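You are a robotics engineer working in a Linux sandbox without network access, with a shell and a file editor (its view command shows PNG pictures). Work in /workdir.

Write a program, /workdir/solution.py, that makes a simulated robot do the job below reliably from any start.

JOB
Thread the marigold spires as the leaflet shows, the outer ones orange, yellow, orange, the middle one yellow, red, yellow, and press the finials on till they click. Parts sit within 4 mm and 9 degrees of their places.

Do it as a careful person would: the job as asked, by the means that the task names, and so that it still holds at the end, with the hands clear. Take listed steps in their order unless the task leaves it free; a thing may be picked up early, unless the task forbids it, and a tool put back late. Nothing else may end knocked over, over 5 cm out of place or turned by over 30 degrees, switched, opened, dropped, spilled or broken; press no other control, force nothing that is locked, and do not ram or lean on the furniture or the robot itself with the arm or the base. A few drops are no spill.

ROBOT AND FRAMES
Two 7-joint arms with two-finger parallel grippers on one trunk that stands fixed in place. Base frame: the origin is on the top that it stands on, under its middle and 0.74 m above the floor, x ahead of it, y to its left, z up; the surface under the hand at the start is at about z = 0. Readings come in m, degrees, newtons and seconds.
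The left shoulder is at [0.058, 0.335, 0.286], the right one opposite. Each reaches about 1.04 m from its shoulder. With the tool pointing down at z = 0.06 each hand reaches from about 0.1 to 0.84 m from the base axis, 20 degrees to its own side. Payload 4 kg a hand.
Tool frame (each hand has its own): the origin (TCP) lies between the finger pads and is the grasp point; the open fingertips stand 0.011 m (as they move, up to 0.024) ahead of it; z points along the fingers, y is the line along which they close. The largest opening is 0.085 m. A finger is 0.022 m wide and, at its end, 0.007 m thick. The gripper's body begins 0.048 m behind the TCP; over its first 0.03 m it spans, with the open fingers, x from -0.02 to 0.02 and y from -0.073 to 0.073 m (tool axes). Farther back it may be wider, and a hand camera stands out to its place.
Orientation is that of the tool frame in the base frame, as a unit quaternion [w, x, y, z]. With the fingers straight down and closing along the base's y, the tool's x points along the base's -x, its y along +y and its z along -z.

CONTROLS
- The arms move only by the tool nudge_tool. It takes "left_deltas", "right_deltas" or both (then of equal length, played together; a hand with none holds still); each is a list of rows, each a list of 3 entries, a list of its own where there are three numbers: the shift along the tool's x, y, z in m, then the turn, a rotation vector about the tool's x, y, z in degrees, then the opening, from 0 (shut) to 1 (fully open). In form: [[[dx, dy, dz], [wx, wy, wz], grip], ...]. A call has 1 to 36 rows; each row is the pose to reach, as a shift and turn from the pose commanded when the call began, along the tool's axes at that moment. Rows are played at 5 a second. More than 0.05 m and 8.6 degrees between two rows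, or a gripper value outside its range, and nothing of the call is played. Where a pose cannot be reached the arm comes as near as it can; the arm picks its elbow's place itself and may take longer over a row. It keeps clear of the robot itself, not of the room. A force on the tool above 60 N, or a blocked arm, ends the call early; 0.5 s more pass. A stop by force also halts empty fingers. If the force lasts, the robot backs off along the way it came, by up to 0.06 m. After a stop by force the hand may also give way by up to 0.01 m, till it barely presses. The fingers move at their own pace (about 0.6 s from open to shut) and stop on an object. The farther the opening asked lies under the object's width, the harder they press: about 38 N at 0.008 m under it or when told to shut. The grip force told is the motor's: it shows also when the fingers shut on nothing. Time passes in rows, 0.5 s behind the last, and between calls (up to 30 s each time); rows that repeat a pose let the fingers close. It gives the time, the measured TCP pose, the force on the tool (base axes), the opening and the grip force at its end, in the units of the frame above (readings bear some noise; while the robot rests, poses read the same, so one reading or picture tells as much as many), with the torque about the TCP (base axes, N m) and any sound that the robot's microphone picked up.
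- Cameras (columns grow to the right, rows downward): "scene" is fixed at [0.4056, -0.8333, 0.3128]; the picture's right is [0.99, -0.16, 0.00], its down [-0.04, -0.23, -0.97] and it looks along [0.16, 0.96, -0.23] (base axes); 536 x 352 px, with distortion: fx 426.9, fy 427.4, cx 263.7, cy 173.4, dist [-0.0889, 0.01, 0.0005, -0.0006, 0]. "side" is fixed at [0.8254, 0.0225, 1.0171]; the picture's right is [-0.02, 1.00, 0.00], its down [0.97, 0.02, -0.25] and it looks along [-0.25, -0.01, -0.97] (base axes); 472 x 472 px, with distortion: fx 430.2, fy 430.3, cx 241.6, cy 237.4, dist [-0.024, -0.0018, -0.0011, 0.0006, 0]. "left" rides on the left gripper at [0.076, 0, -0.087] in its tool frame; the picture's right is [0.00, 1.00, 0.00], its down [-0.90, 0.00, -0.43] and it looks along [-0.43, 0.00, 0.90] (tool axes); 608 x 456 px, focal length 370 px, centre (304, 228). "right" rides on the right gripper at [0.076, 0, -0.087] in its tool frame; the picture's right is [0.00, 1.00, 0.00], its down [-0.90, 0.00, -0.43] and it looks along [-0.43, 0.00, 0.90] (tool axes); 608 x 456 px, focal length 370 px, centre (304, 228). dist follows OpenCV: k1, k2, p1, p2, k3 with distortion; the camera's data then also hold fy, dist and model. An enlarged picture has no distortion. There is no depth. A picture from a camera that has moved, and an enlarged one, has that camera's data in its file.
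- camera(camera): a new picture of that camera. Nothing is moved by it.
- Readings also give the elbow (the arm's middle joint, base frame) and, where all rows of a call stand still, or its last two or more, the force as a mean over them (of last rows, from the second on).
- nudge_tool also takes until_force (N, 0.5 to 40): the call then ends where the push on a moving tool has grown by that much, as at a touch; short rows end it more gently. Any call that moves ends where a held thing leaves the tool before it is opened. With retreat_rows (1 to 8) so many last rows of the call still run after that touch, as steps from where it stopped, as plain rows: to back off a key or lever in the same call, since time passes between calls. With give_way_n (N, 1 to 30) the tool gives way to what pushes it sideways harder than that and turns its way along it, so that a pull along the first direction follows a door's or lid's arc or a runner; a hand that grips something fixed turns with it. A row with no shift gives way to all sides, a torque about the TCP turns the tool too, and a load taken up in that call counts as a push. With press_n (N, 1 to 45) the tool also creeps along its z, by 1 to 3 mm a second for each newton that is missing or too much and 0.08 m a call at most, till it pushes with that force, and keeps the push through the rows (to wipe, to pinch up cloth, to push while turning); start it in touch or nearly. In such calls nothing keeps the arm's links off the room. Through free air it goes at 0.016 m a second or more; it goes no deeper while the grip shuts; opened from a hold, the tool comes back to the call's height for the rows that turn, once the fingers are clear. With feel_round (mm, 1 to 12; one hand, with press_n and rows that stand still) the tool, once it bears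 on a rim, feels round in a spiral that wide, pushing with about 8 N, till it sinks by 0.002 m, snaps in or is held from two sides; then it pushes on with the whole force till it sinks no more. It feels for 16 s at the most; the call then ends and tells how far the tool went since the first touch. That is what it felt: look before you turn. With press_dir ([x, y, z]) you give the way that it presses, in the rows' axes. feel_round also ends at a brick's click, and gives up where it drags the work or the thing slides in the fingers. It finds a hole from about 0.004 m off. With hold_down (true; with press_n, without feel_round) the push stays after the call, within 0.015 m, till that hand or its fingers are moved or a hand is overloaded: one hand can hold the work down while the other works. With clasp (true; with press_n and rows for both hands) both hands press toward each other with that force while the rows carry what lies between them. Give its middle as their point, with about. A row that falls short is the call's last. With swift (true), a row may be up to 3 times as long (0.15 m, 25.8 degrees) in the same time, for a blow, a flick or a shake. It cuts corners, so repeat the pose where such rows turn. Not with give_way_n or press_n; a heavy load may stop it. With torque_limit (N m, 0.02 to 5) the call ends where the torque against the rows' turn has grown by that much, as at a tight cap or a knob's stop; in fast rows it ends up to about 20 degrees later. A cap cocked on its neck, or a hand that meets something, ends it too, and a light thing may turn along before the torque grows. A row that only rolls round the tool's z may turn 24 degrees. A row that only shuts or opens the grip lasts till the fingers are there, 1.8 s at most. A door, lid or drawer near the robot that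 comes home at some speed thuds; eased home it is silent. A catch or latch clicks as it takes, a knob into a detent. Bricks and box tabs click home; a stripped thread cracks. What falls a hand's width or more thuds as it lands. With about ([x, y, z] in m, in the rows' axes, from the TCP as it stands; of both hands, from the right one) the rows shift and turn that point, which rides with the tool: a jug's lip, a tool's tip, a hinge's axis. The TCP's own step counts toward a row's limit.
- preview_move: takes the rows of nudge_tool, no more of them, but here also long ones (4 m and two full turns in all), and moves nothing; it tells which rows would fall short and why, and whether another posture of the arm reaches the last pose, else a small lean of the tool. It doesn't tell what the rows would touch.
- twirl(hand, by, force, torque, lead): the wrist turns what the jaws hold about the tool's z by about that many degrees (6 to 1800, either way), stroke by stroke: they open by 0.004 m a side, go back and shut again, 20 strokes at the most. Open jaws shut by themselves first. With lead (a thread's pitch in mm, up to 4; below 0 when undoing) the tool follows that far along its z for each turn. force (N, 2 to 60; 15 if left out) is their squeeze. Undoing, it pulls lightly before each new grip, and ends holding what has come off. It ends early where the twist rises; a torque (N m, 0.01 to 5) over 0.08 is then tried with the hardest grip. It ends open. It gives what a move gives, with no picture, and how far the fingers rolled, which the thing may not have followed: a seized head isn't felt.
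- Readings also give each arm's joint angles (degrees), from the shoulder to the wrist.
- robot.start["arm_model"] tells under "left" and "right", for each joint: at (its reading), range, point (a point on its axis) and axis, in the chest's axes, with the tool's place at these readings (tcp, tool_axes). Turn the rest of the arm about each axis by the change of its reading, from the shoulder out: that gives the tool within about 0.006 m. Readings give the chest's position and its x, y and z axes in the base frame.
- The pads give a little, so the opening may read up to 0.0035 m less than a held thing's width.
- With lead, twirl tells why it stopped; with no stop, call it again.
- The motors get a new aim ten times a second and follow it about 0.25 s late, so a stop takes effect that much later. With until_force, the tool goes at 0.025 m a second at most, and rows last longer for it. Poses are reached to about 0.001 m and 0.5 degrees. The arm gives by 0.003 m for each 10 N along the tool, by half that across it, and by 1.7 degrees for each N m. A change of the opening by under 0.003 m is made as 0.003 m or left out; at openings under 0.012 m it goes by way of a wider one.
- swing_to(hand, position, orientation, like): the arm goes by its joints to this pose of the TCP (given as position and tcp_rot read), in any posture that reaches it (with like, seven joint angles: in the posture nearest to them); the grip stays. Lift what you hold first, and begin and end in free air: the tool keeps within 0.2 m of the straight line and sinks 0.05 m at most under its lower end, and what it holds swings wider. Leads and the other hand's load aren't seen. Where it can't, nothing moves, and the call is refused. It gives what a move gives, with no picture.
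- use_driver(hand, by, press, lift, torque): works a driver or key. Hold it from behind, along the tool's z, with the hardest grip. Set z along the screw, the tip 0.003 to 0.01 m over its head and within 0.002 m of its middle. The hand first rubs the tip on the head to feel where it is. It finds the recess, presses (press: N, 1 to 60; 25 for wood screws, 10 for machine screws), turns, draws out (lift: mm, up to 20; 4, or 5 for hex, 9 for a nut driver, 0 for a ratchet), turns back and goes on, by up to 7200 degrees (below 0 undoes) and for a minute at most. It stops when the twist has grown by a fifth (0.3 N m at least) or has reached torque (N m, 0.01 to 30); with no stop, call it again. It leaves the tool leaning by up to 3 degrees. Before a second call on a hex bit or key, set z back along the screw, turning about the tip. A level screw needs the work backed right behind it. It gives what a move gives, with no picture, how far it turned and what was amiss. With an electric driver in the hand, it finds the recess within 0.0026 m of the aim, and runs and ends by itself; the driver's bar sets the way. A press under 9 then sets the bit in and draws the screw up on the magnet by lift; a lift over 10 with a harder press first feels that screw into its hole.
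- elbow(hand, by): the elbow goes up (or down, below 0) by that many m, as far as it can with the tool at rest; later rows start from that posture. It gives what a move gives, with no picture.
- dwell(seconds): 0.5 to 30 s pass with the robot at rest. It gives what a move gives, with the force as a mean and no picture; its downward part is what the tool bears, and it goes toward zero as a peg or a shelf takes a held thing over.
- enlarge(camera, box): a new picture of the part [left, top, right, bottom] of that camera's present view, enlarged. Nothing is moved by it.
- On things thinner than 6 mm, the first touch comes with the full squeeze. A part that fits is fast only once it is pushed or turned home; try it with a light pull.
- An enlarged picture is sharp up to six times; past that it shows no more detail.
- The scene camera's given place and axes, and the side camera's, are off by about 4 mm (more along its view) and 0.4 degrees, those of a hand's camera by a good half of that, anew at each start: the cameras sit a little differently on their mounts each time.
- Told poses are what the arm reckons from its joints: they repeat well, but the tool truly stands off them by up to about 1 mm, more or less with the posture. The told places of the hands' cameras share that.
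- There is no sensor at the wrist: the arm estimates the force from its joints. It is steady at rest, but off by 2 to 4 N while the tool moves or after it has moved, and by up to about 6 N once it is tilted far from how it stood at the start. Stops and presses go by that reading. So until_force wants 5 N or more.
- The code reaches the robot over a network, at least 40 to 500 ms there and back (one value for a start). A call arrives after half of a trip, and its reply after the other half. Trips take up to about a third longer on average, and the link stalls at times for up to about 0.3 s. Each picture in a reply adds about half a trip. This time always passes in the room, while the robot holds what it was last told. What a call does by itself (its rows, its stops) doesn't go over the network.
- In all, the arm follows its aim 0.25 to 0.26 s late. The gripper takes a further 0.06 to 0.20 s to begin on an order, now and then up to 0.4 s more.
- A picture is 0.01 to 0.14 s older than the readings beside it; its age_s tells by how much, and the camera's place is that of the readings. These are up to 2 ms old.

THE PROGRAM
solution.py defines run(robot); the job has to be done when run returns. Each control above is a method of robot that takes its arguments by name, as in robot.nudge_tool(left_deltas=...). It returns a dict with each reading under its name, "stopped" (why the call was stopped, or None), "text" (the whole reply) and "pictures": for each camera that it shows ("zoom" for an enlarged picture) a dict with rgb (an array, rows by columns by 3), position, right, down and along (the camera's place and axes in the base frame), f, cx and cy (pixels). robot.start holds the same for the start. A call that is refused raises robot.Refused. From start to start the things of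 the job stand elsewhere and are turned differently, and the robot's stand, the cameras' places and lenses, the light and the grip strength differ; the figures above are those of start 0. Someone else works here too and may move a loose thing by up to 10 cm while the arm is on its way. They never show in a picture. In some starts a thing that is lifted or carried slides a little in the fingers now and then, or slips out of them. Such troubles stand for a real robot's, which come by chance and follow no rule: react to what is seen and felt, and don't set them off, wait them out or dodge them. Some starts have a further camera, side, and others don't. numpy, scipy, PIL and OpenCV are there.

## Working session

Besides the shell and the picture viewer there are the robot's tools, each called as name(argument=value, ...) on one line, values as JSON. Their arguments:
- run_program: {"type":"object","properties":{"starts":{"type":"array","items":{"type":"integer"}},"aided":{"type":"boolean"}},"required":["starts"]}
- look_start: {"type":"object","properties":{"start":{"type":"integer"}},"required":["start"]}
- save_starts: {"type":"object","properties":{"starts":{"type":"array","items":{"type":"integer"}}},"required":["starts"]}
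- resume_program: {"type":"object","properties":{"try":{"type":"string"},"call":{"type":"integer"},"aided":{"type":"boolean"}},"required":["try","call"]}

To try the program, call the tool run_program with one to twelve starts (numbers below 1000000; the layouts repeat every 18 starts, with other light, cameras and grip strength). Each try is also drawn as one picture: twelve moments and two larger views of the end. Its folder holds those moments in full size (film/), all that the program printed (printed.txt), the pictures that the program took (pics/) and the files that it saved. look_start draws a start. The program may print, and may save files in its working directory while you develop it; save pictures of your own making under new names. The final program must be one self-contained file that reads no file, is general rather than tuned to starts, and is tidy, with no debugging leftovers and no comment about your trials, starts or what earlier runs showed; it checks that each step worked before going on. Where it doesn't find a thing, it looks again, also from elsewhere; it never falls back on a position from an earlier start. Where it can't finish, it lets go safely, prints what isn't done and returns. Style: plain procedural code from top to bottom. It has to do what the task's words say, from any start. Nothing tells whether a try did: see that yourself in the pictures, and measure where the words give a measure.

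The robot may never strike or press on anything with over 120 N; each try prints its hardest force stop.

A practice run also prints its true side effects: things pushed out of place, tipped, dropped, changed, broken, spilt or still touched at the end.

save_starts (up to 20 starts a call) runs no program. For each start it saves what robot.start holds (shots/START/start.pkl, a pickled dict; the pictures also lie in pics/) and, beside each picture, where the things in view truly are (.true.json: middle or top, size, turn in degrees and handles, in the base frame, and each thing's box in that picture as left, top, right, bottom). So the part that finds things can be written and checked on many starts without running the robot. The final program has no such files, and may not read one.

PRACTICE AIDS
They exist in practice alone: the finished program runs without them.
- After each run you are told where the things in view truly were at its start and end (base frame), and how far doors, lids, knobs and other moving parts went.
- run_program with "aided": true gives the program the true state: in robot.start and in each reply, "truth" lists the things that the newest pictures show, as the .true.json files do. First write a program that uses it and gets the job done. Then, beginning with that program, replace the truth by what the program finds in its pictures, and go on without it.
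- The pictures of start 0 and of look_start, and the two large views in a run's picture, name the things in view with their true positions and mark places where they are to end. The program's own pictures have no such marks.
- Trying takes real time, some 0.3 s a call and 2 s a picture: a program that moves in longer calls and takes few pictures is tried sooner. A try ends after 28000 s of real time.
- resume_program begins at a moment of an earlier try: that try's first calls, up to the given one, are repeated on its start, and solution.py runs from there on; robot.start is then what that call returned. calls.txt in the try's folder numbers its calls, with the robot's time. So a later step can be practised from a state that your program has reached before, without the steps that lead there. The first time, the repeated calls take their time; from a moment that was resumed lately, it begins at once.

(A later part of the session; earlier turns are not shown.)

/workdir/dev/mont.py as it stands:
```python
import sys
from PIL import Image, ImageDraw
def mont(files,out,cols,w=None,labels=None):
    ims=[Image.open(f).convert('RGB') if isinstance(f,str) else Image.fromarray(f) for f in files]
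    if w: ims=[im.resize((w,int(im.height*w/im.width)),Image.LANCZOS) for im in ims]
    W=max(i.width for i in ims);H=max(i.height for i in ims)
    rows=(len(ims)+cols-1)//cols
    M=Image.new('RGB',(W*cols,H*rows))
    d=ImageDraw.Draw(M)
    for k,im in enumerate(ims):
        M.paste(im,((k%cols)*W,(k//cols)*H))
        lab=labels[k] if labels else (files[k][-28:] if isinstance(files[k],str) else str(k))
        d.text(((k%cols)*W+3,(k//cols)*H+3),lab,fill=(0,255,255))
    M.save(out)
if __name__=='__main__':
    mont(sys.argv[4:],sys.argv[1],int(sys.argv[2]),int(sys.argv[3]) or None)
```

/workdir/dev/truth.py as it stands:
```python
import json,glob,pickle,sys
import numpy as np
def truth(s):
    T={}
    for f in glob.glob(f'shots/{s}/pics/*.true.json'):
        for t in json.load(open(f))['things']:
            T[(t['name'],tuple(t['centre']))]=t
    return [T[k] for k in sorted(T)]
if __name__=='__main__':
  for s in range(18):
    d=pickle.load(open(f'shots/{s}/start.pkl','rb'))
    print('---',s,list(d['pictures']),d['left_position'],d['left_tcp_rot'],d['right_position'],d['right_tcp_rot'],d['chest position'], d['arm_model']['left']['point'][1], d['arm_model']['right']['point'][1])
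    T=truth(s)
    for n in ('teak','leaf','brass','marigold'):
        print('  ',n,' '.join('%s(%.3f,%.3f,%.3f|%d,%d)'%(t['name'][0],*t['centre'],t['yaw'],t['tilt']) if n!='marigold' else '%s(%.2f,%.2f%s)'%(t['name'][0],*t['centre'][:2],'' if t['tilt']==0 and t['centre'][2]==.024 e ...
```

```bash
cd /workdir; sed -n 542,600p runs/014_start1/log.txt | cut -c1-330
```

```text
===  finial rod [0.4076, -0.1761, 0.15] from [0.4847, 0.1131, 0.008]
elbow off 0.0937
elbow now 0.0303 [31, 61, -11, 51, -10, 77, 117] None t=591
move right 8 [0.4847, 0.1131, 0.149] err [0.1, 0.3, 0.2] 0.4 F [-0.6, 1.1, 1.7] 0.0364 0.0 [46, 49, -1, 60, 0, 71, 104]  t=596
   fit [0.5005, 0.1005, 0.0173] [-0.8364, 0.5453, 0.0564] agree 0.88 painted 0.78
measure finial [0.4829, 0.1119, 0.0185] tilt 86.8 az 147 truth (1.2, [-1.1, -0.1, 0.5], 87)
preview right [0.4488, 0.1341, 0.0742] right hand would fall short: row 17, 18, 19, 20 (row 17: joint 6, 7 at its end (1 is at the shoulder); short by 0.001 m and 72.0 degrees; another posture of the arm reaches the last pose)
preview right [0.4488, 0.1341, 0.0742] right hand would fall short: row 17, 18, 19, 20, 21 (row 17: joint 6, 7 at its end (1 is at the shoulder); short by 0.017 m and 79.0 degrees; another posture of the arm reaches the last pose)
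preview right [0.4488, 0.1341, 0.0742] right hand would fall short: row 9, 10, 11, 12, 13, 14, 15, 16, 17, 18, 19 (row 9: joint 6, 7 at its end (1 is at the shoulder); short by 0.003 m and 7.0 degrees; another posture of the arm reaches the last pose)
preview right [0.4488, 0.1341, 0.0742] right hand would fall short: row 21, 22, 23, 24, 25, 26, 27, 28 (row 21: joint 6, 7 at its end (1 is at the shoulder); short by 0.022 m and 21.0 degrees; another posture of the arm reaches the last pose)
no way right [0.4488, 0.1341, 0.0742]
preview right [0.4418, 0.1387, 0.0647] right hand would fall short: row 17, 18, 19, 20 (row 17: joint 4, 6 at its end (1 is at the shoulder); short by 0.002 m and 102.0 degrees; another posture of the arm reaches the last pose)
preview right [0.4418, 0.1387, 0.0647] right hand would fall short: row 17, 18, 19, 20, 21, 22 (row 17: joint 6, 7 at its end (1 is at the shoulder); short by 0.014 m and 81.0 degrees; another posture of the arm reaches the last pose)
preview right [0.4418, 0.1387, 0.0647] right hand would fall short: row 10, 11, 12, 13, 14, 28, 29, 30, 31, 32 (row 10: joint 6, 7 at its end (1 is at the shoulder); short by 0.003 m and 67.0 degrees; another posture of the arm reaches the last pose)
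preview right [0.4418, 0.1387, 0.0647] right hand would fall short: row 9, 10, 11, 12, 13, 21, 22, 23, 24, 25, 26 (row 9: joint 6, 7 at its end (1 is at the shoulder); short by 0.008 m and 5.0 degrees; another posture of the arm reaches the last pose)
no way right [0.4418, 0.1387, 0.0647]
preview right [0.4785, 0.1148, 0.0838] right hand would fall short: row 14, 15, 16, 17 (row 14: joint 7 at its end (1 is at the shoulder); short by 0.001 m and 66.0 degrees; another posture of the arm reaches the last pose)
preview right [0.4785, 0.1148, 0.0838] right hand would fall short: row 16, 17, 18, 19, 20 (row 16: joint 7 at its end (1 is at the shoulder); short by 0.016 m and 67.0 degrees; another posture of the arm reaches the last pose)
preview right [0.4785, 0.1148, 0.0838] right hand would fall short: row 18, 19, 20, 21, 22, 23, 24, 25, 26, 27, 28, 29, 30, 31 (row 18: joint 7 at its end (1 is at the shoulder); short by 0.003 m and 9.0 degrees; another posture of the arm reaches the last pose)
preview right [0.4785, 0.1148, 0.0838] right hand would fall short: row 7, 8, 9, 10, 23, 24, 25, 26, 27, 28 (row 7: joint 7 at its end (1 is at the shoulder); short by 0.003 m and 19.0 degrees; another posture of the arm reaches the last pose)
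no way right [0.4785, 0.1148, 0.0838]
preview right [0.4356, 0.1356, 0.0671] right hand would fall short: row 16, 17, 18, 19, 20 (row 16: joint 6, 7 at its end (1 is at the shoulder); short by 0.002 m and 63.0 degrees; another posture of the arm reaches the last pose)
preview right [0.4356, 0.1356, 0.0671] right hand would fall short: row 17, 18, 19, 20, 21, 22 (row 17: joint 6, 7 at its end (1 is at the shoulder); short by 0.011 m and 62.0 degrees; another posture of the arm reaches the last pose)
preview right [0.4356, 0.1356, 0.0671] right hand would fall short: row 9, 10, 11, 12, 13, 14, 15, 16, 17, 18, 19, 20 (row 9: joint 6, 7 at its end (1 is at the shoulder); short by 0.005 m and 9.0 degrees; another posture of the arm reaches the last pose)
preview right [0.4356, 0.1356, 0.0671] right hand would fall short: row 10, 11, 12, 13, 27, 28, 29, 30, 31, 32 (row 10: joint 6, 7 at its end (1 is at the shoulder); short by 0.003 m and 66.0 degrees; another posture of the arm reaches the last pose)
no way right [0.4356, 0.1356, 0.0671]
preview right [0.4724, 0.1291, 0.0855] right hand would fall short: row 15, 16, 17, 18 (row 15: joint 7 at its end (1 is at the shoulder); short by 0.001 m and 76.0 degrees; another posture of the arm reaches the last pose)
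preview right [0.4724, 0.1291, 0.0855] right hand would fall short: row 16, 17, 18, 19, 20 (row 16: joint 6, 7 at its end (1 is at the shoulder); short by 0.02 m and 78.0 degrees; another posture of the arm reaches the last pose)
preview right [0.4724, 0.1291, 0.0855] right hand would fall short: row 10, 11, 12, 13, 14, 15, 16, 17, 18 (row 10: joint 7 at its end (1 is at the shoulder); short by 0.006 m and 16.0 degrees; another posture of the arm reaches the last pose)
preview right [0.4724, 0.1291, 0.0855] right hand would fall short: row 6, 7, 8, 9, 22, 23, 24, 25, 26, 27, 28 (row 6: joint 7 at its end (1 is at the shoulder); short by 0.002 m and 12.0 degrees; another posture of the arm reaches the last pose)
no way right [0.4724, 0.1291, 0.0855]
preview right [0.4832, 0.1223, 0.0857] right hand would fall short: row 15, 16, 17, 18 (row 15: joint 7 at its end (1 is at the shoulder); short by 0.001 m and 74.0 degrees; another posture of the arm reaches the last pose)
preview right [0.4832, 0.1223, 0.0857] right hand would fall short: row 16, 17, 18, 19, 20 (row 16: joint 6, 7 at its end (1 is at the shoulder); short by 0.019 m and 75.0 degrees; another posture of the arm reaches the last pose)
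preview right [0.4832, 0.1223, 0.0857] right hand would fall short: row 9, 10, 11, 12, 13, 14, 15, 16, 17 (row 9: joint 7 at its end (1 is at the shoulder); short by 0.003 m and 8.0 degrees; another posture of the arm reaches the last pose)
preview right [0.4832, 0.1223, 0.0857] right hand would fall short: row 6, 7, 8, 9, 10, 22, 23, 24, 25, 26, 27, 28 (row 6: joint 7 at its end (1 is at the shoulder); short by 0.002 m and 4.0 degrees; another posture of the arm reaches the last pose)
no way right [0.4832, 0.1223, 0.0857]
move right 22 [0.4042, -0.4313, 0.3905] err [-2.0, 0.1, 1.0] 0.3 F [-0.1, 0.5, -0.2] 0.0364 0.0 [15, 6, 36, 86, -3, 89, 28]  t=610
move right 4 [0.4, -0.46, 0.4] err [0.6, 0.9, 0.0] 0.3 F [-0.2, 1.3, -0.2] 0.0364 0.1 [16, 7, 43, 84, -5, 91, 27]  t=611
move right 2 [0.4006, -0.4591, 0.41] err [-0.4, -0.7, 0.5] 0.1 F [0.1, -0.2, -0.1] 0.0364 0.0 [16, 7, 43, 82, -5, 93, 27]  t=612
swing right [0.0002, -0.0004, 0.0004] [-14.7, 6.7, 7.7, 82.2, -1.0, 91.2, 22.3] None
move left 12 [0.4724, 0.1291, 0.21] err [-1.8, 0.4, -0.4] 0.2 F [0.3, 2.0, -0.2] 0.036 0.1 [6, 19, -17, 107, -7, 42, 16]  t=619
move left 4 [0.4724, 0.1291, 0.0855] err [0.5, -0.1, -0.8] 0.2 F [-0.2, 0.1, 1.9] 0.036 0.0 [7, 33, -16, 116, -6, 20, 17]  t=624
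   fit [0.5012, 0.1008, 0.0175] [-0.835, 0.5466, 0.0628] agree 0.94 painted 0.97
measure finial [0.4836, 0.1123, 0.0188] tilt 86.4 az 147 truth (0.9, [-0.4, 0.3, 0.8], 87)
grasp left slant 72 direct True cost 11.676 z [0.1461, -0.2434, -0.9588] x [0.8319, -0.4942, 0.2522]
move left 2 [0.4757, 0.1256, 0.071] err [-0.1, 0.4, 0.3] 0.2 F [-0.5, 0.4, 1.3] 0.036 0.0 [8, 35, -15, 115, -5, 19, 17]  t=626
move left 8 [0.4806, 0.1172, 0.0374] err [-0.3, -0.0, 0.4] 0.4 F [1.0, -1.1, 0.7] 0.036 0.0 [10, 39, -14, 115, -5, 14, 16]  t=628
   fit [0.5012, 0.1011, 0.0172] [-0.8356, 0.5463, 0.0584] agree 0.93 painted 0.92
measure finial [0.4837, 0.1126, 0.0185] tilt 86.7 az 147 truth (0.8, [-0.3, 0.6, 0.5], 87)
move left 4 [0.4803, 0.1172, 0.0378] err [0.7, 0.2, -0.4] 0.0 F [0.6, -0.2, 0.5] 0.0218 30.9 [10, 40, -14, 115, -5, 14, 16]  t=630
move left 3 [0.481, 0.1174, 0.0774] err [-0.7, 0.4, 0.0] 0.0 F [0.3, -0.9, -1.9] 0.0218 30.7 [10, 34, -14, 114, -5, 20, 15]  t=632
move left 22 [0.4425, -0.0393, 0.278] err [0.1, 0.2, 0.6] 0.3 F [2.2, 0.6, -1.6] 0.0218 30.8 [23, 54, -10, 43, -26, 110, -56]  t=637
move left 7 [0.4375, -0.1856, 0.25] err [-1.1, -0.4, 0.0] 0.5 F [3.4, 0.8, -2.3] 0.0218 30.7 [25, 74, -20, 30, -48, 105, -73]  t=639
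move left 3 [0.4375, -0.1856, 0.1945] err [0.3, 0.4, -0.3] 0.2 F [3.5, -0.4, 0.2] 0.0218 31.0 [25, 77, -19, 32, -47, 102, -67]  t=642
   fit [0.4222, -0.1967, 0.1683] [-0.0043, 0.0097, 0.9999] agree 0.88 painted 0.77
measure finial [0.4221, -0.1965, 0.1893] tilt 0.6 az 114 truth (1.1, [-0.9, 0.5, 0.3], 1)
held [18.7263, 0.3986, 26.4204] [-0.951, -0.0187, -0.3087]
   fit [0.4045, -0.1773, 0.1503] [0.0001, 0.0017, 1.0] agree 0.90 painted 1.00
move left 3 [0.4087, -0.1446, 0.1934] err [-0.4, -0.2, -0.1] 0.6 F [3.1, -1.5, -0.6] 0.0218 30.9 [20, 69, -19, 52, -46, 95, -58]  t=646
```

```bash
cd /workdir; sed -n '644,681p;705,724p;738,748p' runs/014_start1/log.txt | cut -c1-260
```

```text
===  finial rod [0.4369, -0.0964, 0.15] from [0.4833, 0.113, 0.008]
elbow off 0.0955
elbow now 0.0296 [37, 56, -10, 60, 0, 68, 107] None t=721
move right 7 [0.4833, 0.113, 0.149] err [-0.0, -0.0, -0.1] 0.1 F [0.0, 0.8, 1.6] 0.036 0.1 [44, 49, -4, 61, 4, 70, 102]  t=725
   fit [0.4994, 0.1012, 0.0173] [-0.8399, 0.54, 0.0544] agree 0.86 painted 0.78
measure finial [0.4817, 0.1125, 0.0184] tilt 86.9 az 147 truth (1.4, [-1.3, -0.5, 0.4], 87)
preview right [0.4475, 0.1346, 0.074] right hand would fall short: row 17, 18, 19, 20 (row 17: joint 6, 7 at its end (1 is at the shoulder); short by 0.002 m and 70.0 degrees; another posture of the arm reaches the last pose)
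preview right [0.4475, 0.1346, 0.074] right hand would fall short: row 17, 18, 19, 20, 21 (row 17: joint 6, 7 at its end (1 is at the shoulder); short by 0.017 m and 79.0 degrees; another posture of the arm reaches the last pose)
preview right [0.4475, 0.1346, 0.074] right hand would fall short: row 9, 10, 11, 12, 13, 14, 15, 16, 17, 18, 19 (row 9: joint 6, 7 at its end (1 is at the shoulder); short by 0.003 m and 8.0 degrees; another posture of the arm reaches the last pose)
preview right [0.4475, 0.1346, 0.074] right hand would fall short: row 21, 22, 23, 24, 25, 26, 27, 28 (row 21: joint 6, 7 at its end (1 is at the shoulder); short by 0.022 m and 21.0 degrees; another posture of the arm reaches the last pose)
no way right [0.4475, 0.1346, 0.074]
preview right [0.4401, 0.1393, 0.0648] right hand would fall short: row 17, 18, 19, 20 (row 17: joint 4, 6 at its end (1 is at the shoulder); short by 0.002 m and 101.0 degrees; another posture of the arm reaches the last pose)
preview right [0.4401, 0.1393, 0.0648] right hand would fall short: row 18, 19, 20, 21, 22 (row 18: joint 6 at its end (1 is at the shoulder); short by 0.011 m and 117.0 degrees; another posture of the arm reaches the last pose)
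preview right [0.4401, 0.1393, 0.0648] right hand would fall short: row 10, 11, 12, 13, 14, 28, 29, 30, 31, 32 (row 10: joint 6, 7 at its end (1 is at the shoulder); short by 0.003 m and 67.0 degrees; another posture of the arm reaches the last pose)
preview right [0.4401, 0.1393, 0.0648] right hand would fall short: row 9, 10, 11, 12, 13, 22, 23, 24, 25, 26 (row 9: joint 6, 7 at its end (1 is at the shoulder); short by 0.008 m and 5.0 degrees; another posture of the arm reaches the last pose)
no way right [0.4401, 0.1393, 0.0648]
move right 22 [0.4558, 0.1343, 0.096] err [0.8, -0.2, 0.3] 0.4 F [4.2, 1.3, 0.0] 0.036 0.1 [81, 44, 36, 104, -35, 10, 7]  t=735
move right 14 [0.4407, 0.1461, 0.0669] err [-3.1, 8.9, 12.7] 1.6 F [2.6, -0.4, -1.9] 0.036 0.0 [97, 83, 74, 56, -24, 76, -82] ['the right forearm leant on something, up to 47 N', 'hardest press of base, trunk or arm so far: 47 N'] t=739
elbow off 0.1914
elbow now 0.009 [75, 69, 5, 55, 43, 82, -117] None t=742
move right 22 [0.4, -0.46, 0.4] err [1.1, 0.3, 0.8] 0.2 F [0.8, 1.0, -0.1] 0.036 0.1 [2, 7, 27, 83, -3, 91, 25] ['hardest press of base, trunk or arm so far: 47 N'] t=748
move right 1 [0.4, -0.46, 0.4] err [0.0, -0.3, -0.3] 0.4 F [1.1, 1.4, 0.1] 0.036 0.1 [2, 7, 27, 83, -3, 91, 24] ['hardest press of base, trunk or arm so far: 47 N'] t=748
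move right 2 [0.4, -0.4603, 0.41] err [-0.4, 0.5, -0.1] 0.0 F [0.0, 0.3, 1.0] 0.036 0.1 [2, 7, 27, 81, -3, 93, 24] ['hardest press of base, trunk or arm so far: 47 N'] t=750
swing right [0.0001, -0.0003, 0.0001] [-16.7, 6.8, 5.2, 82.1, -0.5, 91.3, 21.6] None
move left 7 [0.34, 0.235, 0.39] err [-0.1, -0.3, 0.5] 0.3 F [-0.5, 1.5, -1.0] 0.0853 0.0 [-15, -5, -33, 95, 0, 86, -43] ['hardest press of base, trunk or arm so far: 47 N'] t=754
move right 7 [0.34, -0.235, 0.39] err [-1.2, 0.2, 0.1] 0.4 F [0.8, 1.6, 1.8] 0.0853 0.1 [1, -6, -14, 97, -2, 84, 10] ['hardest press of base, trunk or arm so far: 47 N'] t=754
move left 5 [0.47, 0.145, 0.4] err [0.5, 0.3, -0.7] 0.3 F [-1.0, 0.3, 0.0] 0.0853 0.0 [2, 23, -38, 65, 14, 96, -61] ['hardest press of base, trunk or arm so far: 47 N'] t=756
move right 5 [0.47, -0.145, 0.4] err [0.5, -0.1, -0.3] 0.1 F [0.8, 0.8, 0.5] 0.0853 0.0 [11, 20, -22, 66, 7, 95, -5] ['hardest press of base, trunk or arm so far: 47 N'] t=756
move left 7 [0.51, 0.375, 0.4] err [-0.6, 0.5, -0.1] 0.2 F [-0.2, -1.0, -0.1] 0.0853 0.0 [-26, 22, -33, 65, 12, 96, -29] ['hardest press of base, trunk or arm so far: 47 N'] t=758
move right 7 [0.51, -0.375, 0.4] err [-0.7, -0.4, 0.6] 0.1 F [-0.2, 0.1, 1.1] 0.0853 0.0 [-15, 20, -14, 66, 5, 95, 27] ['hardest press of base, trunk or arm so far: 47 N'] t=758
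move left 7 [0.6, 0.145, 0.39] err [0.4, -0.5, 0.6] 0.4 F [-1.4, -0.7, 0.3] 0.0853 0.0 [12, 27, -31, 65, 36, 80, -67] ['hardest press of base, trunk or arm so far: 47 N'] t=761
move right 7 [0.6, -0.145, 0.39] err [0.3, 0.5, -0.9] 0.3 F [3.4, 1.8, 0.5] 0.0853 0.1 [4, 19, -19, 75, 5, 62, 2] ['hardest press of base, trunk or arm so far: 47 N'] t=761
move left 5 [0.64, 0.285, 0.37] err [0.6, 0.3, -0.2] 0.3 F [-2.8, -0.8, 0.1] 0.0853 0.1 [2, 17, -23, 93, 53, 50, -75] ['hardest press of base, trunk or arm so far: 47 N'] t=764
move right 5 [0.64, -0.285, 0.37] err [-0.5, -0.9, 0.1] 0.2 F [3.4, 0.6, 1.0] 0.0853 0.1 [-39, 16, -41, 97, -17, 31, 40] ['hardest press of base, trunk or arm so far: 47 N'] t=764
move left 5 [0.6, 0.435, 0.39] err [-1.1, 0.1, 0.8] 0.4 F [-0.9, 0.0, 1.1] 0.0853 0.1 [-28, 17, -30, 78, 20, 64, -29] ['hardest press of base, trunk or arm so far: 47 N'] t=766
move right 5 [0.6, -0.435, 0.39] err [0.7, -0.2, 0.2] 0.1 F [2.3, 1.3, 1.1] 0.0853 0.1 [-41, 22, -31, 72, -5, 69, 40] ['hardest press of base, trunk or arm so far: 47 N'] t=766
move left 8 [0.4, 0.46, 0.4] err [-0.4, -1.4, 1.1] 0.4 F [1.0, -0.4, -0.4] 0.0853 0.0 [-49, 9, -34, 81, 5, 91, 15] ['hardest press of base, trunk or arm so far: 47 N'] t=769
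move right 8 [0.4, -0.46, 0.4] err [0.1, -0.1, 0.7] 0.1 F [-0.1, 0.3, 1.1] 0.0853 0.0 [-40, 8, -22, 81, 3, 91, 18] ['hardest press of base, trunk or arm so far: 47 N'] t=769
move right 22 [0.6531, -0.376, 0.0662] err [-0.6, -0.2, 0.8] 0.5 F [0.6, 0.7, -2.3] 0.0357 0.1 [31, 75, 59, 53, -19, 81, -101] ['hardest press of base, trunk or arm so far: 47 N'] t=807
move right 3 [0.6531, -0.376, 0.0662] err [0.5, -0.3, -0.8] 0.4 F [0.1, 0.2, -2.7] 0.0357 0.1 [32, 74, 58, 54, -19, 80, -101] ['hardest press of base, trunk or arm so far: 47 N'] t=809
   fit [0.6357, -0.4371, 0.0084] [0.2756, 0.9598, 0.0536] agree 0.91 painted 1.00
measure finial [0.6415, -0.4169, 0.0095] tilt 86.9 az 74 truth (1.2, [-0.5, -0.9, -0.5], 87)
grasp right slant 48 direct True cost 2.6693 z [-0.1722, -0.5992, -0.7819] x [-0.216, -0.7515, 0.6234]
move right 2 [0.6503, -0.3862, 0.0541] err [0.1, 0.2, -0.0] 0.2 F [-0.1, 0.0, -2.8] 0.0357 0.0 [32, 75, 58, 56, -19, 78, -101] ['hardest press of base, trunk or arm so far: 47 N'] t=810
move right 8 [0.6443, -0.4073, 0.0269] err [-0.6, 0.2, -0.3] 0.3 F [0.3, -0.7, -2.0] 0.0357 0.0 [31, 77, 59, 58, -21, 74, -100] ['hardest press of base, trunk or arm so far: 47 N'] t=812
   fit [0.6353, -0.4371, 0.0082] [0.2754, 0.9598, 0.0539] agree 0.95 painted 1.00
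measure finial [0.6411, -0.4169, 0.0093] tilt 86.9 az 74 truth (1.4, [-0.9, -0.9, -0.7], 87)
move right 4 [0.6437, -0.4071, 0.0266] err [0.2, 0.3, 0.5] 0.0 F [0.7, -0.4, -1.9] 0.0211 30.6 [31, 77, 59, 58, -21, 74, -100] ['hardest press of base, trunk or arm so far: 47 N'] t=815
move right 3 [0.6439, -0.4068, 0.0671] err [0.2, -0.2, 0.4] 0.1 F [0.2, -2.1, -3.0] 0.0211 30.9 [31, 74, 60, 58, -19, 77, -98] ['hardest press of base, trunk or arm so far: 47 N'] t=816
elbow off 0.1588
elbow now 0.0487 [18, 65, 20, 57, 18, 76, -120] None t=818
preview right [0.4316, -0.066, 0.1991] right hand would fall short: row 19, 20, 21, 22, 23, 24, 25, 26, 27, 28, 30, 31 (row 19: joint 6, 7 at its end (1 is at the shoulder); short by 0.006 m and 86.0 degrees; another posture of the arm reaches the last pose)
preview right [0.4316, -0.066, 0.1991] right hand would fall short: row 20, 21, 22, 23, 24, 25, 26, 27, 28, 29, 31, 32 (row 20: joint 6, 7 at its end (1 is at the shoulder); short by 0.005 m and 95.0 degrees; another posture of the arm reaches the last pose)
preview right [0.4316, -0.066, 0.1991] right hand would fall short: row 18, 19, 20, 21, 22, 23, 24, 25, 26, 28, 29 (row 18: joint 6, 7 at its end (1 is at the shoulder); short by 0.005 m and 76.0 degrees; another posture of the arm reaches the last pose)
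preview right [0.4316, -0.066, 0.1991] right hand would fall short: row 19, 20, 21, 22, 23, 24, 25, 26, 27, 29, 30 (row 19: joint 6, 7 at its end (1 is at the shoulder); short by 0.004 m and 86.0 degrees; another posture of the arm reaches the last pose)
no way right [0.4316, -0.066, 0.1991]
preview right [0.438, -0.0656, 0.1991] right hand would fall short: row 20, 21, 22, 23, 24, 25, 26, 27, 28, 29, 30, 31 (row 20: joint 6, 7 at its end (1 is at the shoulder); short by 0.006 m and 86.0 degrees; another posture of the arm reaches the last pose)
preview right [0.438, -0.0656, 0.1991] right hand would fall short: row 21, 22, 23, 24, 25, 26, 27, 28, 29, 30, 31, 32 (row 21: joint 6, 7 at its end (1 is at the shoulder); short by 0.004 m and 93.0 degrees; another posture of the arm reaches the last pose)
preview right [0.4255, -0.0676, 0.1991] right hand would fall short: row 19, 20, 21, 22, 23, 24, 25, 26 (row 19: joint 6, 7 at its end (1 is at the shoulder); short by 0.005 m and 85.0 degrees; another posture of the arm reaches the last pose)
preview right [0.4255, -0.0676, 0.1991] right hand would fall short: row 14, 15, 16, 17, 18 (row 14: joint 6, 7 at its end (1 is at the shoulder); short by 0.004 m and 78.0 degrees; another posture of the arm reaches the last pose)
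move right 22 [0.4889, -0.2255, 0.306] err [0.0, -0.2, 0.8] 0.4 F [0.2, 0.7, -0.5] 0.0211 31.0 [13, 14, -4, 90, 6, 69, -40] ['hardest press of base, trunk or arm so far: 47 N'] t=829
move right 22 [0.437, -0.1203, 0.2828] err [-0.7, -1.0, -1.0] 0.3 F [-0.2, 2.9, 0.6] 0.0211 30.8 [16, 10, 4, 106, -29, 57, -99] ['hardest press of base, trunk or arm so far: 47 N'] t=834
move right 17 [0.4255, -0.0676, 0.2245] err [2.6, -10.7, 32.5] 18.5 F [4.4, 0.9, -1.1] 0.0211 30.1 [121, 42, 104, 129, -61, 28, -156] ["right hand out of reach, approached as far as the arm can: row 13 (row 13: the arm would meet the robot's body", 'hardest pr
elbow off 0.2899
elbow now 0.2383 [122, 34, 98, 129, -46, 20, -172] None t=841
preview right [0.4316, -0.066, 0.1991] right hand would fall short: row 4, 5, 6, 7, 8, 9, 10, 11, 12, 13 (row 4: the arm would meet the robot's body; short by 0.013 m and 7.0 degrees; another posture of the arm reaches the last pose)
preview right [0.4316, -0.066, 0.1991] right hand would fall short: row 12, 13, 14, 15, 16, 17, 18, 19, 20, 21, 23, 24 (row 12: joint 6, 7 at its end (1 is at the shoulder); short by 0.008 m and 121.0 degrees; another posture of the arm reaches the last pose)
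preview right [0.4316, -0.066, 0.1991] right hand would fall short: row 21, 22, 23, 24, 25, 26 (row 21: the arm would meet the robot's body; short by 0.008 m and 9.0 degrees; another posture of the arm reaches the last pose)
preview right [0.4316, -0.066, 0.1991] right hand would fall short: row 2, 3, 4, 5, 6, 7, 8, 9, 10, 11, 12, 13, 14, 15, 16, 17, 18, 19, 20, 21, 22, 24, 25 (row 2: the arm would meet the robot's body; short by 0.004 m and 7.0 degrees; another posture of the arm
```

```bash
cd /workdir
grep -n -E "^(calibrate|survey|plinth|===|rod)" runs/014_start24/log.txt | cut -c1-170 | head -32; echo; grep -n -E "^(calibrate|survey|plinth|===|rod)" runs/014_start14/log.txt | cut -c1-170 | head -24
```

```text
19:plinth 0.91 [0.4993, 0.0683, 0.0] 56
23:survey [('yellow', [0.7, 0.295], 0.95), ('yellow', [0.64, 0.24], 0.94), ('leaf', [0.402, -0.32], 0.91), ('leaf', [0.305, -0.203], 0.91), ('yellow', [0.865, 0.222], 0.9
24:===  leaf rod [0.4518, -0.0022, 0.15] from [0.4025, -0.32, 0.008]
37:calibrate right 8 [0.4986, 0.0679] shift [-0.7192, -0.4467] [-0.0836, 0.3139, -2.7768] miss 0.0472
65:rod [0.4509, -0.0024, 0.15] moved [-0.217, 0.1903, 0.0] miss 0.3636
76:===  leaf rod [0.4986, 0.0679, 0.15] from [0.305, -0.2025, 0.008]
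103:rod [0.4984, 0.0682, 0.15] moved [-0.2247, 0.3194, 0.0] miss 0.4181
114:===  leaf rod [0.5461, 0.1383, 0.15] from [0.19, -0.1725, 0.008]
131:calibrate left 8 [0.499, 0.0688] shift [0.5675, 0.6381] [0.8899, -1.8401, 1.9595] miss 0.0752
158:rod [0.5464, 0.1396, 0.15] moved [-0.293, 0.6589, 0.0] miss 0.194
169:===  orange rod [0.4514, -0.0018, 0.15] from [0.6925, 0.18, 0.008]
195:rod [0.4517, -0.002, 0.15] moved [0.2575, -0.189, 0.0] miss 0.2212
206:===  yellow rod [0.499, 0.0688, 0.15] from [0.7, 0.295, 0.008]
232:rod [0.4991, 0.0685, 0.15] moved [0.1587, -0.3006, 0.0] miss 0.0333
243:===  orange rod [0.5464, 0.1396, 0.15] from [0.745, 0.12, 0.008]
271:plinth 1.01 [0.4987, 0.0718, 0.0] 56
275:survey [('yellow', [0.64, 0.24], 0.94), ('yellow', [0.865, 0.222], 0.91), ('yellow', [0.815, 0.285], 0.91), ('orange', [0.805, 0.17], 0.88), ('red', [0.735, 0.372], 0
276:===  orange rod [0.5462, 0.1422, 0.15] from [0.805, 0.17, 0.008]
288:calibrate left 8 [0.5, 0.0699] shift [1.3218, -1.8663] [-0.0346, 0.0459, -0.0041] miss 2.9325
306:plinth 0.95 [0.5028, 0.069, 0.0] 56
310:survey [('yellow', [0.642, 0.24], 0.94), ('yellow', [0.867, 0.222], 0.94), ('yellow', [0.815, 0.285], 0.92), ('orange', [0.807, 0.17], 0.89), ('orange', [0.707, 0.195
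311:===  orange rod [0.5503, 0.1394, 0.15] from [0.7075, 0.195, 0.008]
323:calibrate left 8 [0.5006, 0.0708] shift [-2.1614, 1.7769] [-0.0622, 0.0731, -0.0071] miss 5.1805
343:plinth 0.95 [0.5007, 0.0704, 0.0] 56
347:survey [('yellow', [0.642, 0.24], 0.94), ('yellow', [0.815, 0.285], 0.92), ('yellow', [0.867, 0.222], 0.92), ('orange', [0.805, 0.172], 0.88), ('orange', [0.757, 0.23
348:===  orange rod [0.5483, 0.1408, 0.15] from [0.7575, 0.2325, 0.008]
360:calibrate left 8 [0.5004, 0.0704] shift [-0.3294, 0.0307] [-0.05, 0.061, -0.0071] miss 4.2951
380:plinth 1.04 [0.4987, 0.0718, 0.0] 56
384:survey [('yellow', [0.64, 0.24], 0.95), ('yellow', [0.815, 0.285], 0.93), ('yellow', [0.865, 0.222], 0.92), ('orange', [0.805, 0.17], 0.89), ('red', [0.735, 0.372], 0
385:===  orange rod [0.5462, 0.1422, 0.15] from [0.805, 0.17, 0.008]
397:calibrate left 8 [0.5007, 0.0704] shift [2.0453, -1.353] [-0.0602, 0.0801, -0.0088] miss 5.1542
417:plinth 0.98 [0.5028, 0.069, 0.0] 56

19:plinth 1.18 [0.5456, 0.1573, 0.0] 112
23:survey [('yellow', [0.187, 0.227], 0.94), ('yellow', [0.335, 0.13], 0.94), ('leaf', [0.735, 0.235], 0.94), ('yellow', [0.255, 0.137], 0.93), ('yellow', [0.195, 0.305],
24:===  leaf rod [0.5775, 0.0785, 0.15] from [0.735, 0.235, 0.008]
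36:calibrate left 8 [0.5436, 0.1493] shift [-2.0523, -7.9624] [2.7864, -0.6325, -1.8355] miss 0.1119
63:rod [0.575, 0.0705, 0.15] moved [-0.3991, -0.0139, 0.0] miss 0.2657
74:===  leaf rod [0.5436, 0.1493, 0.15] from [0.895, 0.25, 0.008]
102:rod [0.5429, 0.148, 0.15] moved [-0.7163, -1.3577, 0.0] miss 4.5194
111:rod [0.5433, 0.1493, 0.15] moved [-0.2566, -0.0902, 0.0] miss 1.3407
122:===  leaf rod [0.5118, 0.2282, 0.15] from [0.9475, 0.1525, 0.008]
147:===  leaf rod [0.5118, 0.2282, 0.15] from [0.7533, 0.3194, 0.008]
175:rod [0.5119, 0.228, 0.15] moved [0.1804, -0.154, 0.0] miss 0.3908
186:===  orange rod [0.575, 0.0705, 0.15] from [0.265, 0.2175, 0.008]
213:rod [0.5754, 0.0708, 0.15] moved [0.3184, 0.3077, 0.0] miss 0.2962
224:===  yellow rod [0.5433, 0.1493, 0.15] from [0.1875, 0.2275, 0.008]
245:calibrate right 8 [0.5436, 0.1483] shift [0.2348, -0.9809] [2.581, 0.4606, -5.5671] miss 1.4712
276:rod [0.5451, 0.1455, 0.15] moved [1.536, -2.8013, 0.0] miss 5.2216
293:rod [0.5451, 0.1455, 0.15] moved [1.5414, -2.7602, 0.0] miss 5.5984
308:rod [0.545, 0.1453, 0.15] moved [1.4113, -3.0078, 0.0] miss 5.6759
323:rod [0.545, 0.1457, 0.15] moved [1.3945, -2.5322, 0.0] miss 5.0478
338:rod [0.5448, 0.1456, 0.15] moved [1.2301, -2.6877, 0.0] miss 5.1451
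345:===  yellow rod [0.5436, 0.1483, 0.15] from [0.187, 0.2267, 0.008]
370:rod [0.5415, 0.1493, 0.15] moved [-2.0681, 1.0433, 0.0] miss 5.1625
381:rod [0.5415, 0.1492, 0.15] moved [-2.1065, 0.9091, 0.0] miss 5.2428
390:rod [0.5416, 0.1494, 0.15] moved [-1.9834, 1.0971, 0.0] miss 5.0663
```

```bash
cd /workdir; cat dev/picat.py; sed -n '224,276p' runs/014_start14/log.txt | cut -c1-200; echo ....; sed -n '243,256p;276,288p' runs/014_start24/log.txt | cut -c1-230
```

```text
# zoom picture belonging to the 'fit' log line number(s): fits map 1:1 onto enlarge calls except colour-only checks
import sys,glob,re
def zoom_at(run,lines):
    L=open(f'/workdir/runs/{run}/log.txt').read().split('\n');Z=sorted(glob.glob(f'/workdir/runs/{run}/pics/*_zoom.png'),key=lambda f:int(f.split('/')[-1].split('_')[0]));k=-1;M={}
    for i,l in enumerate(L):
        if l.startswith('   fit') or l.startswith('   colour') and not L[i-1].startswith('measure'): k+=1
        M[i+1]=k
    return [Z[M[n]] for n in lines]
if __name__=='__main__': print(' '.join(zoom_at(sys.argv[1],map(int,sys.argv[2:]))))
===  yellow rod [0.5433, 0.1493, 0.15] from [0.1875, 0.2275, 0.008]
elbow off 0.0917
elbow now 0.0483 [25, 43, -18, 67, 26, 75, 75] None t=230
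move left 22 [0.4, 0.46, 0.4] err [-1.2, -0.6, 0.1] 0.3 F [0.6, 0.3, -1.3] 0.0644 0.1 [-13, 6, 10, 83, -1, 91, 22]  t=235
move left 1 [0.4, 0.46, 0.4] err [-0.3, 0.0, 0.2] 0.3 F [3.1, 0.8, -0.9] 0.0644 0.0 [-13, 7, 10, 82, -1, 91, 22]  t=236
move left 2 [0.3997, 0.46, 0.41] err [0.1, 0.0, -0.5] 0.0 F [1.5, 1.3, -2.9] 0.0644 0.1 [-13, 7, 10, 81, -1, 93, 22]  t=237
swing left [-0.0001, 0.0005, -0.0004] [-18.5, 6.8, 3.2, 82.2, -0.5, 91.1, 21.5] None
move right 22 [0.5109, 0.2148, 0.2075] err [1.1, -0.8, -2.8] 0.3 F [-0.6, 1.5, 0.2] 0.0851 0.1 [59, 58, -22, 49, 60, 80, -99]  t=243
   fit [0.545, 0.1503, 0.1427] [0.0009, 0.0002, 1.0] agree 0.94 painted 1.00
elbow off 0.0531
elbow now 0.0333 [62, 56, -13, 49, 52, 77, -97] None t=245
move right 12 [0.5329, 0.0895, 0.2205] err [-0.4, 0.1, 0.4] 0.1 F [1.1, 1.3, -2.1] 0.0851 0.0 [29, 40, -32, 75, 38, 58, -54]  t=248
   fit [0.5457, 0.1478, 0.1531] [-0.0022, -0.0021, 1.0] agree 0.94 painted 1.00
elbow off 0.0846
elbow now 0.0165 [44, 36, -5, 76, 17, 52, -41] None t=249
move right 13 [0.4836, 0.1387, 0.2205] err [-0.1, -0.5, 0.3] 0.3 F [0.7, 1.4, -2.0] 0.0851 0.1 [26, 40, -32, 75, 14, 52, 20]  t=253
   fit [0.5393, 0.1509, 0.1527] [0.001, 0.001, 1.0] agree 0.75 painted 1.00
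elbow off 0.0858
elbow now 0.0208 [39, 36, -7, 76, -8, 51, 35] None t=254
move right 12 [0.609, 0.117, 0.2075] err [-0.3, 1.1, -0.1] 0.1 F [0.6, 0.6, 0.0] 0.0851 0.1 [14, 59, -27, 47, -18, 69, 84]  t=257
   fit [0.5409, 0.1482, 0.1467] [0.0041, -0.0009, 1.0] agree 0.99 painted 1.00
calibrate right 8 [0.5436, 0.1483] shift [0.2348, -0.9809] [2.581, 0.4606, -5.5671] miss 1.4712
elbow off 0.0627
elbow now 0.0472 [16, 58, -20, 48, -24, 70, 86] None t=259
move right 22 [0.1875, 0.2275, 0.16] err [-0.5, -0.7, 1.2] 0.3 F [0.5, 0.4, 1.5] 0.064 0.1 [93, 44, 32, 72, -23, 70, -61]  t=264
move right 3 [0.1875, 0.2275, 0.144] err [-0.1, -0.3, 0.2] 0.2 F [1.1, -0.5, -0.3] 0.064 0.0 [93, 46, 31, 73, -24, 67, -61]  t=265
   fit [0.1888, 0.2223, 0.0161] [-0.0047, 0.0098, 0.9999] agree 0.92 painted 1.00
measure yellow [0.1887, 0.2224, 0.0321] tilt 0.6 az 116 truth (9.0, [3.7, -0.6, 8.1], 0)
   colour 0.99
elbow off 0.0787
elbow now 0.0582 [89, 45, 24, 73, -18, 66, -64] None t=267
move right 12 [0.1973, 0.2292, 0.0916] err [-0.4, 0.3, -0.5] 0.3 F [1.9, 0.5, 0.1] 0.064 0.1 [77, 55, 10, 61, -15, 76, -27]  t=270
   fit [0.1912, 0.2259, 0.0173] [-0.0081, -0.0031, 1.0] agree 0.97 painted 1.00
measure yellow [0.1911, 0.2258, 0.0333] tilt 0.5 az -159 truth (11.5, [6.1, 2.8, 9.3], 0)
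   colour 1.00
grasp right slant 12 direct True cost 2.0944 z [-0.1649, -0.1266, -0.9781] x [0.776, 0.5955, -0.2079]
move right 2 [0.1972, 0.2305, 0.0781] err [0.3, -0.3, 0.2] 0.2 F [0.5, -0.5, -0.1] 0.064 0.1 [77, 56, 10, 61, -16, 74, -27]  t=271
move right 8 [0.1914, 0.2261, 0.0439] err [-0.3, 0.3, -0.6] 0.2 F [0.1, 0.5, 0.6] 0.064 0.0 [77, 58, 10, 64, -16, 69, -27]  t=273
   fit [0.1908, 0.2257, 0.0165] [-0.0023, -0.0036, 1.0] agree 0.97 painted 1.00
measure yellow [0.1908, 0.2257, 0.0325] tilt 0.2 az -122 truth (10.6, [5.8, 2.7, 8.5], 0)
   colour 0.89
move right 4 [0.1911, 0.2264, 0.0433] err [0.2, 0.1, 0.4] 0.0 F [0.2, 0.4, 1.2] 0.0437 27.4 [77, 58, 10, 64, -16, 69, -27]  t=275
move right 3 [0.1913, 0.2265, 0.0837] err [-0.6, -0.3, 0.4] 0.3 F [0.7, -0.6, -2.1] 0.0437 27.0 [78, 55, 12, 63, -16, 74, -27]  t=276
move right 22 [0.4923, 0.14, 0.2135] err [0.4, 0.1, 0.5] 0.2 F [0.7, 0.9, -2.2] 0.0437 27.1 [62, 46, 41, 64, -39, 74, -119]  t=281
move right 2 [0.4923, 0.14, 0.2135] err [-0.0, -0.1, -0.7] 0.3 F [0.9, 1.2, -1.8] 0.0437 27.3 [62, 46, 41, 64, -39, 73, -119]  t=282
   fit [0.4939, 0.1426, 0.1853] [0.0079, 0.0042, 1.0] agree 0.97 painted 1.00
measure yellow [0.494, 0.1426, 0.2013] tilt 0.5 az 28 truth (9.5, [1.0, -4.4, 8.3], 0)
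   colour 0.88
held [2.9735, -1.1812, 27.4512] [-0.2135, -0.0111, -0.9769]
   fit [0.5468, 0.148, 0.1544] [0.0002, -0.002, 1.0] agree 1.00 painted 1.00
move right 5 [0.5911, 0.1293, 0.2141] err [-0.7, -0.6, -0.3] 0.4 F [0.4, 1.5, 1.2] 0.0437 27.6 [48, 56, 38, 41, -42, 84, -120]  t=287
   fit [0.5483, 0.135, 0.17] [0.0051, 0.0031, 1.0] agree 0.94 painted 1.00
rod [0.5451, 0.1455, 0.15] moved [1.536, -2.8013, 0.0] miss 5.2216
....
===  orange rod [0.5464, 0.1396, 0.15] from [0.745, 0.12, 0.008]
move left 11 [0.716, 0.091, 0.21] err [0.2, 0.3, -1.3] 0.5 F [0.2, 2.1, 0.2] 0.0645 0.0 [24, 57, -15, 37, 32, 83, 100]  t=273
move left 3 [0.716, 0.091, 0.1368] err [0.2, 0.7, 0.7] 0.4 F [0.2, 1.0, 1.4] 0.0645 0.1 [23, 59, -14, 47, 33, 72, 95]  t=277
   fit [0.7457, 0.1184, 0.0079] [0.001, 0.0003, 1.0] agree 0.96 painted 1.00
measure orange [0.7457, 0.1184, 0.0239] tilt 0.1 az 16 truth (0.5, [-0.3, 0.4, -0.1], 0)
   colour 0.99
move left 9 [0.7363, 0.1129, 0.0834] err [0.2, -0.3, -0.5] 0.2 F [0.0, 1.9, 2.6] 0.0645 0.1 [15, 64, -22, 46, 31, 68, 116]  t=281
   fit [0.732, 0.1062, 0.0326] [0.0655, 0.3261, 0.9431] agree 0.31 painted 0.00
elbow off 0.0508
elbow now 0.0251 [18, 62, -10, 46, 20, 66, 120] None t=283
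move left 22 [0.4611, 0.3968, 0.3655] err [-0.3, 0.7, -0.6] 0.4 F [0.7, 0.1, 0.3] 0.0645 0.0 [0, 14, 12, 80, -2, 88, 39]  t=288
move left 7 [0.4, 0.46, 0.4] err [1.7, -0.2, 0.5] 0.5 F [-1.3, 2.1, 0.9] 0.0645 0.0 [-6, 7, 18, 82, -2, 91, 24]  t=290
move left 2 [0.4017, 0.4598, 0.41] err [-0.9, -0.2, 0.2] 0.0 F [0.0, 1.3, -0.1] 0.0645 0.0 [-6, 7, 18, 80, -2, 93, 24]  t=291
swing left [-0.0001, -0.0002, 0.0001] [-18.1, 6.8, 3.4, 82.1, -0.3, 91.3, 21.4] None
===  orange rod [0.5462, 0.1422, 0.15] from [0.805, 0.17, 0.008]
move left 22 [0.5275, 0.0232, 0.2239] err [-0.1, 0.0, -1.6] 0.3 F [-1.5, 1.6, -0.2] 0.0853 0.1 [12, 49, -58, 70, 49, 86, 69]  t=319
move left 3 [0.5275, 0.0232, 0.2239] err [-0.1, 0.0, 0.3] 0.2 F [0.1, 0.0, -2.5] 0.0853 0.0 [12, 48, -58, 70, 49, 85, 69]  t=320
   fit [0.4993, 0.07, 0.1483] [-0.0026, -0.0009, 1.0] agree 1.00 painted 1.00
elbow off 0.1554
elbow now 0.0562 [27, 38, -22, 71, 24, 74, 85] None t=323
move left 15 [0.4569, 0.0337, 0.2239] err [-0.1, 0.3, -0.4] 0.3 F [2.2, -1.7, 2.2] 0.0853 0.0 [35, 36, -7, 72, 8, 82, 18]  t=327
   fit [0.4991, 0.0705, 0.1477] [-0.0021, -0.0038, 1.0] agree 0.89 painted 1.00
move left 13 [0.5126, 0.1265, 0.2239] err [-0.1, 0.5, 0.7] 0.6 F [1.6, 0.2, 1.4] 0.0853 0.0 [25, 36, 6, 72, -6, 81, -18]  t=330
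   fit [0.4961, 0.0672, 0.1455] [0.0032, -0.0026, 1.0] agree 0.98 painted 1.00
move left 15 [0.5551, 0.0692, 0.2239] err [-0.7, -0.8, 0.1] 0.4 F [-2.2, 2.8, -0.4] 0.0853 0.0 [33, 37, 20, 72, -23, 74, -84]  t=334
   fit [0.5004, 0.0702, 0.1445] [0.0003, -0.0013, 1.0] agree 0.84 painted 1.00
calibrate left 8 [0.5, 0.0699] shift [1.3218, -1.8663] [-0.0346, 0.0459, -0.0041] miss 2.9325
```

```bash
cd /workdir; cat > dev/data_show.py <<'EOF'
EOF
rm dev/data_show.py; cat dev/data.py; F="$(python3 dev/picat.py 014_start14 232 236 240 244) $(python3 dev/picat.py 014_start24 279 283 285 287)"; echo $F; python3 dev/mont.py dev/m1.png 4 400 $F
```

```text
import json,glob,numpy as np,cv2,sys
sys.path.insert(0,'/workdir/dev')
from truth import truth
def load(f):
    c=json.load(open(f.replace('.png','.json')))
    c={k:(np.array(v) if isinstance(v,list) else v) for k,v in c.items()}
    c['rgb']=cv2.imread(f)[:,:,::-1].copy();c['file']=f
    return c
def views(s,h='*',run='007'):
    return [load(f) for f in sorted(glob.glob(f'/workdir/runs/{run}_start{s}/pics/*_{h}.png')) if '/000_' not in f and 'zoom' not in f]
def zooms(s,run='007'):
    return [load(f) for f in sorted(glob.glob(f'/workdir/runs/{run}_start{s}/pics/*_zoom.png'))]
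def proj(c,P):
    d=np.array(P)-c['position'];z=d@c['along']
    return np.array([c['cx']+c['f']*(d@c['right'])/z,c['cy']+c['f']*(d@c['down'])/z])
SS=[1,2,3,8,11,14,15,17]
/workdir/runs/014_start14/pics/204_zoom.png /workdir/runs/014_start14/pics/208_zoom.png /workdir/runs/014_start14/pics/213_zoom.png /workdir/runs/014_start14/pics/217_zoom.png /workdir/runs/014_start24/pics/256_zoom.png /workdir/runs/014_start24/pics/261_zoom.png /workdir/runs/014_start24/pics/264_zoom.png /workdir/runs/014_start24/pics/267_zoom.png
```

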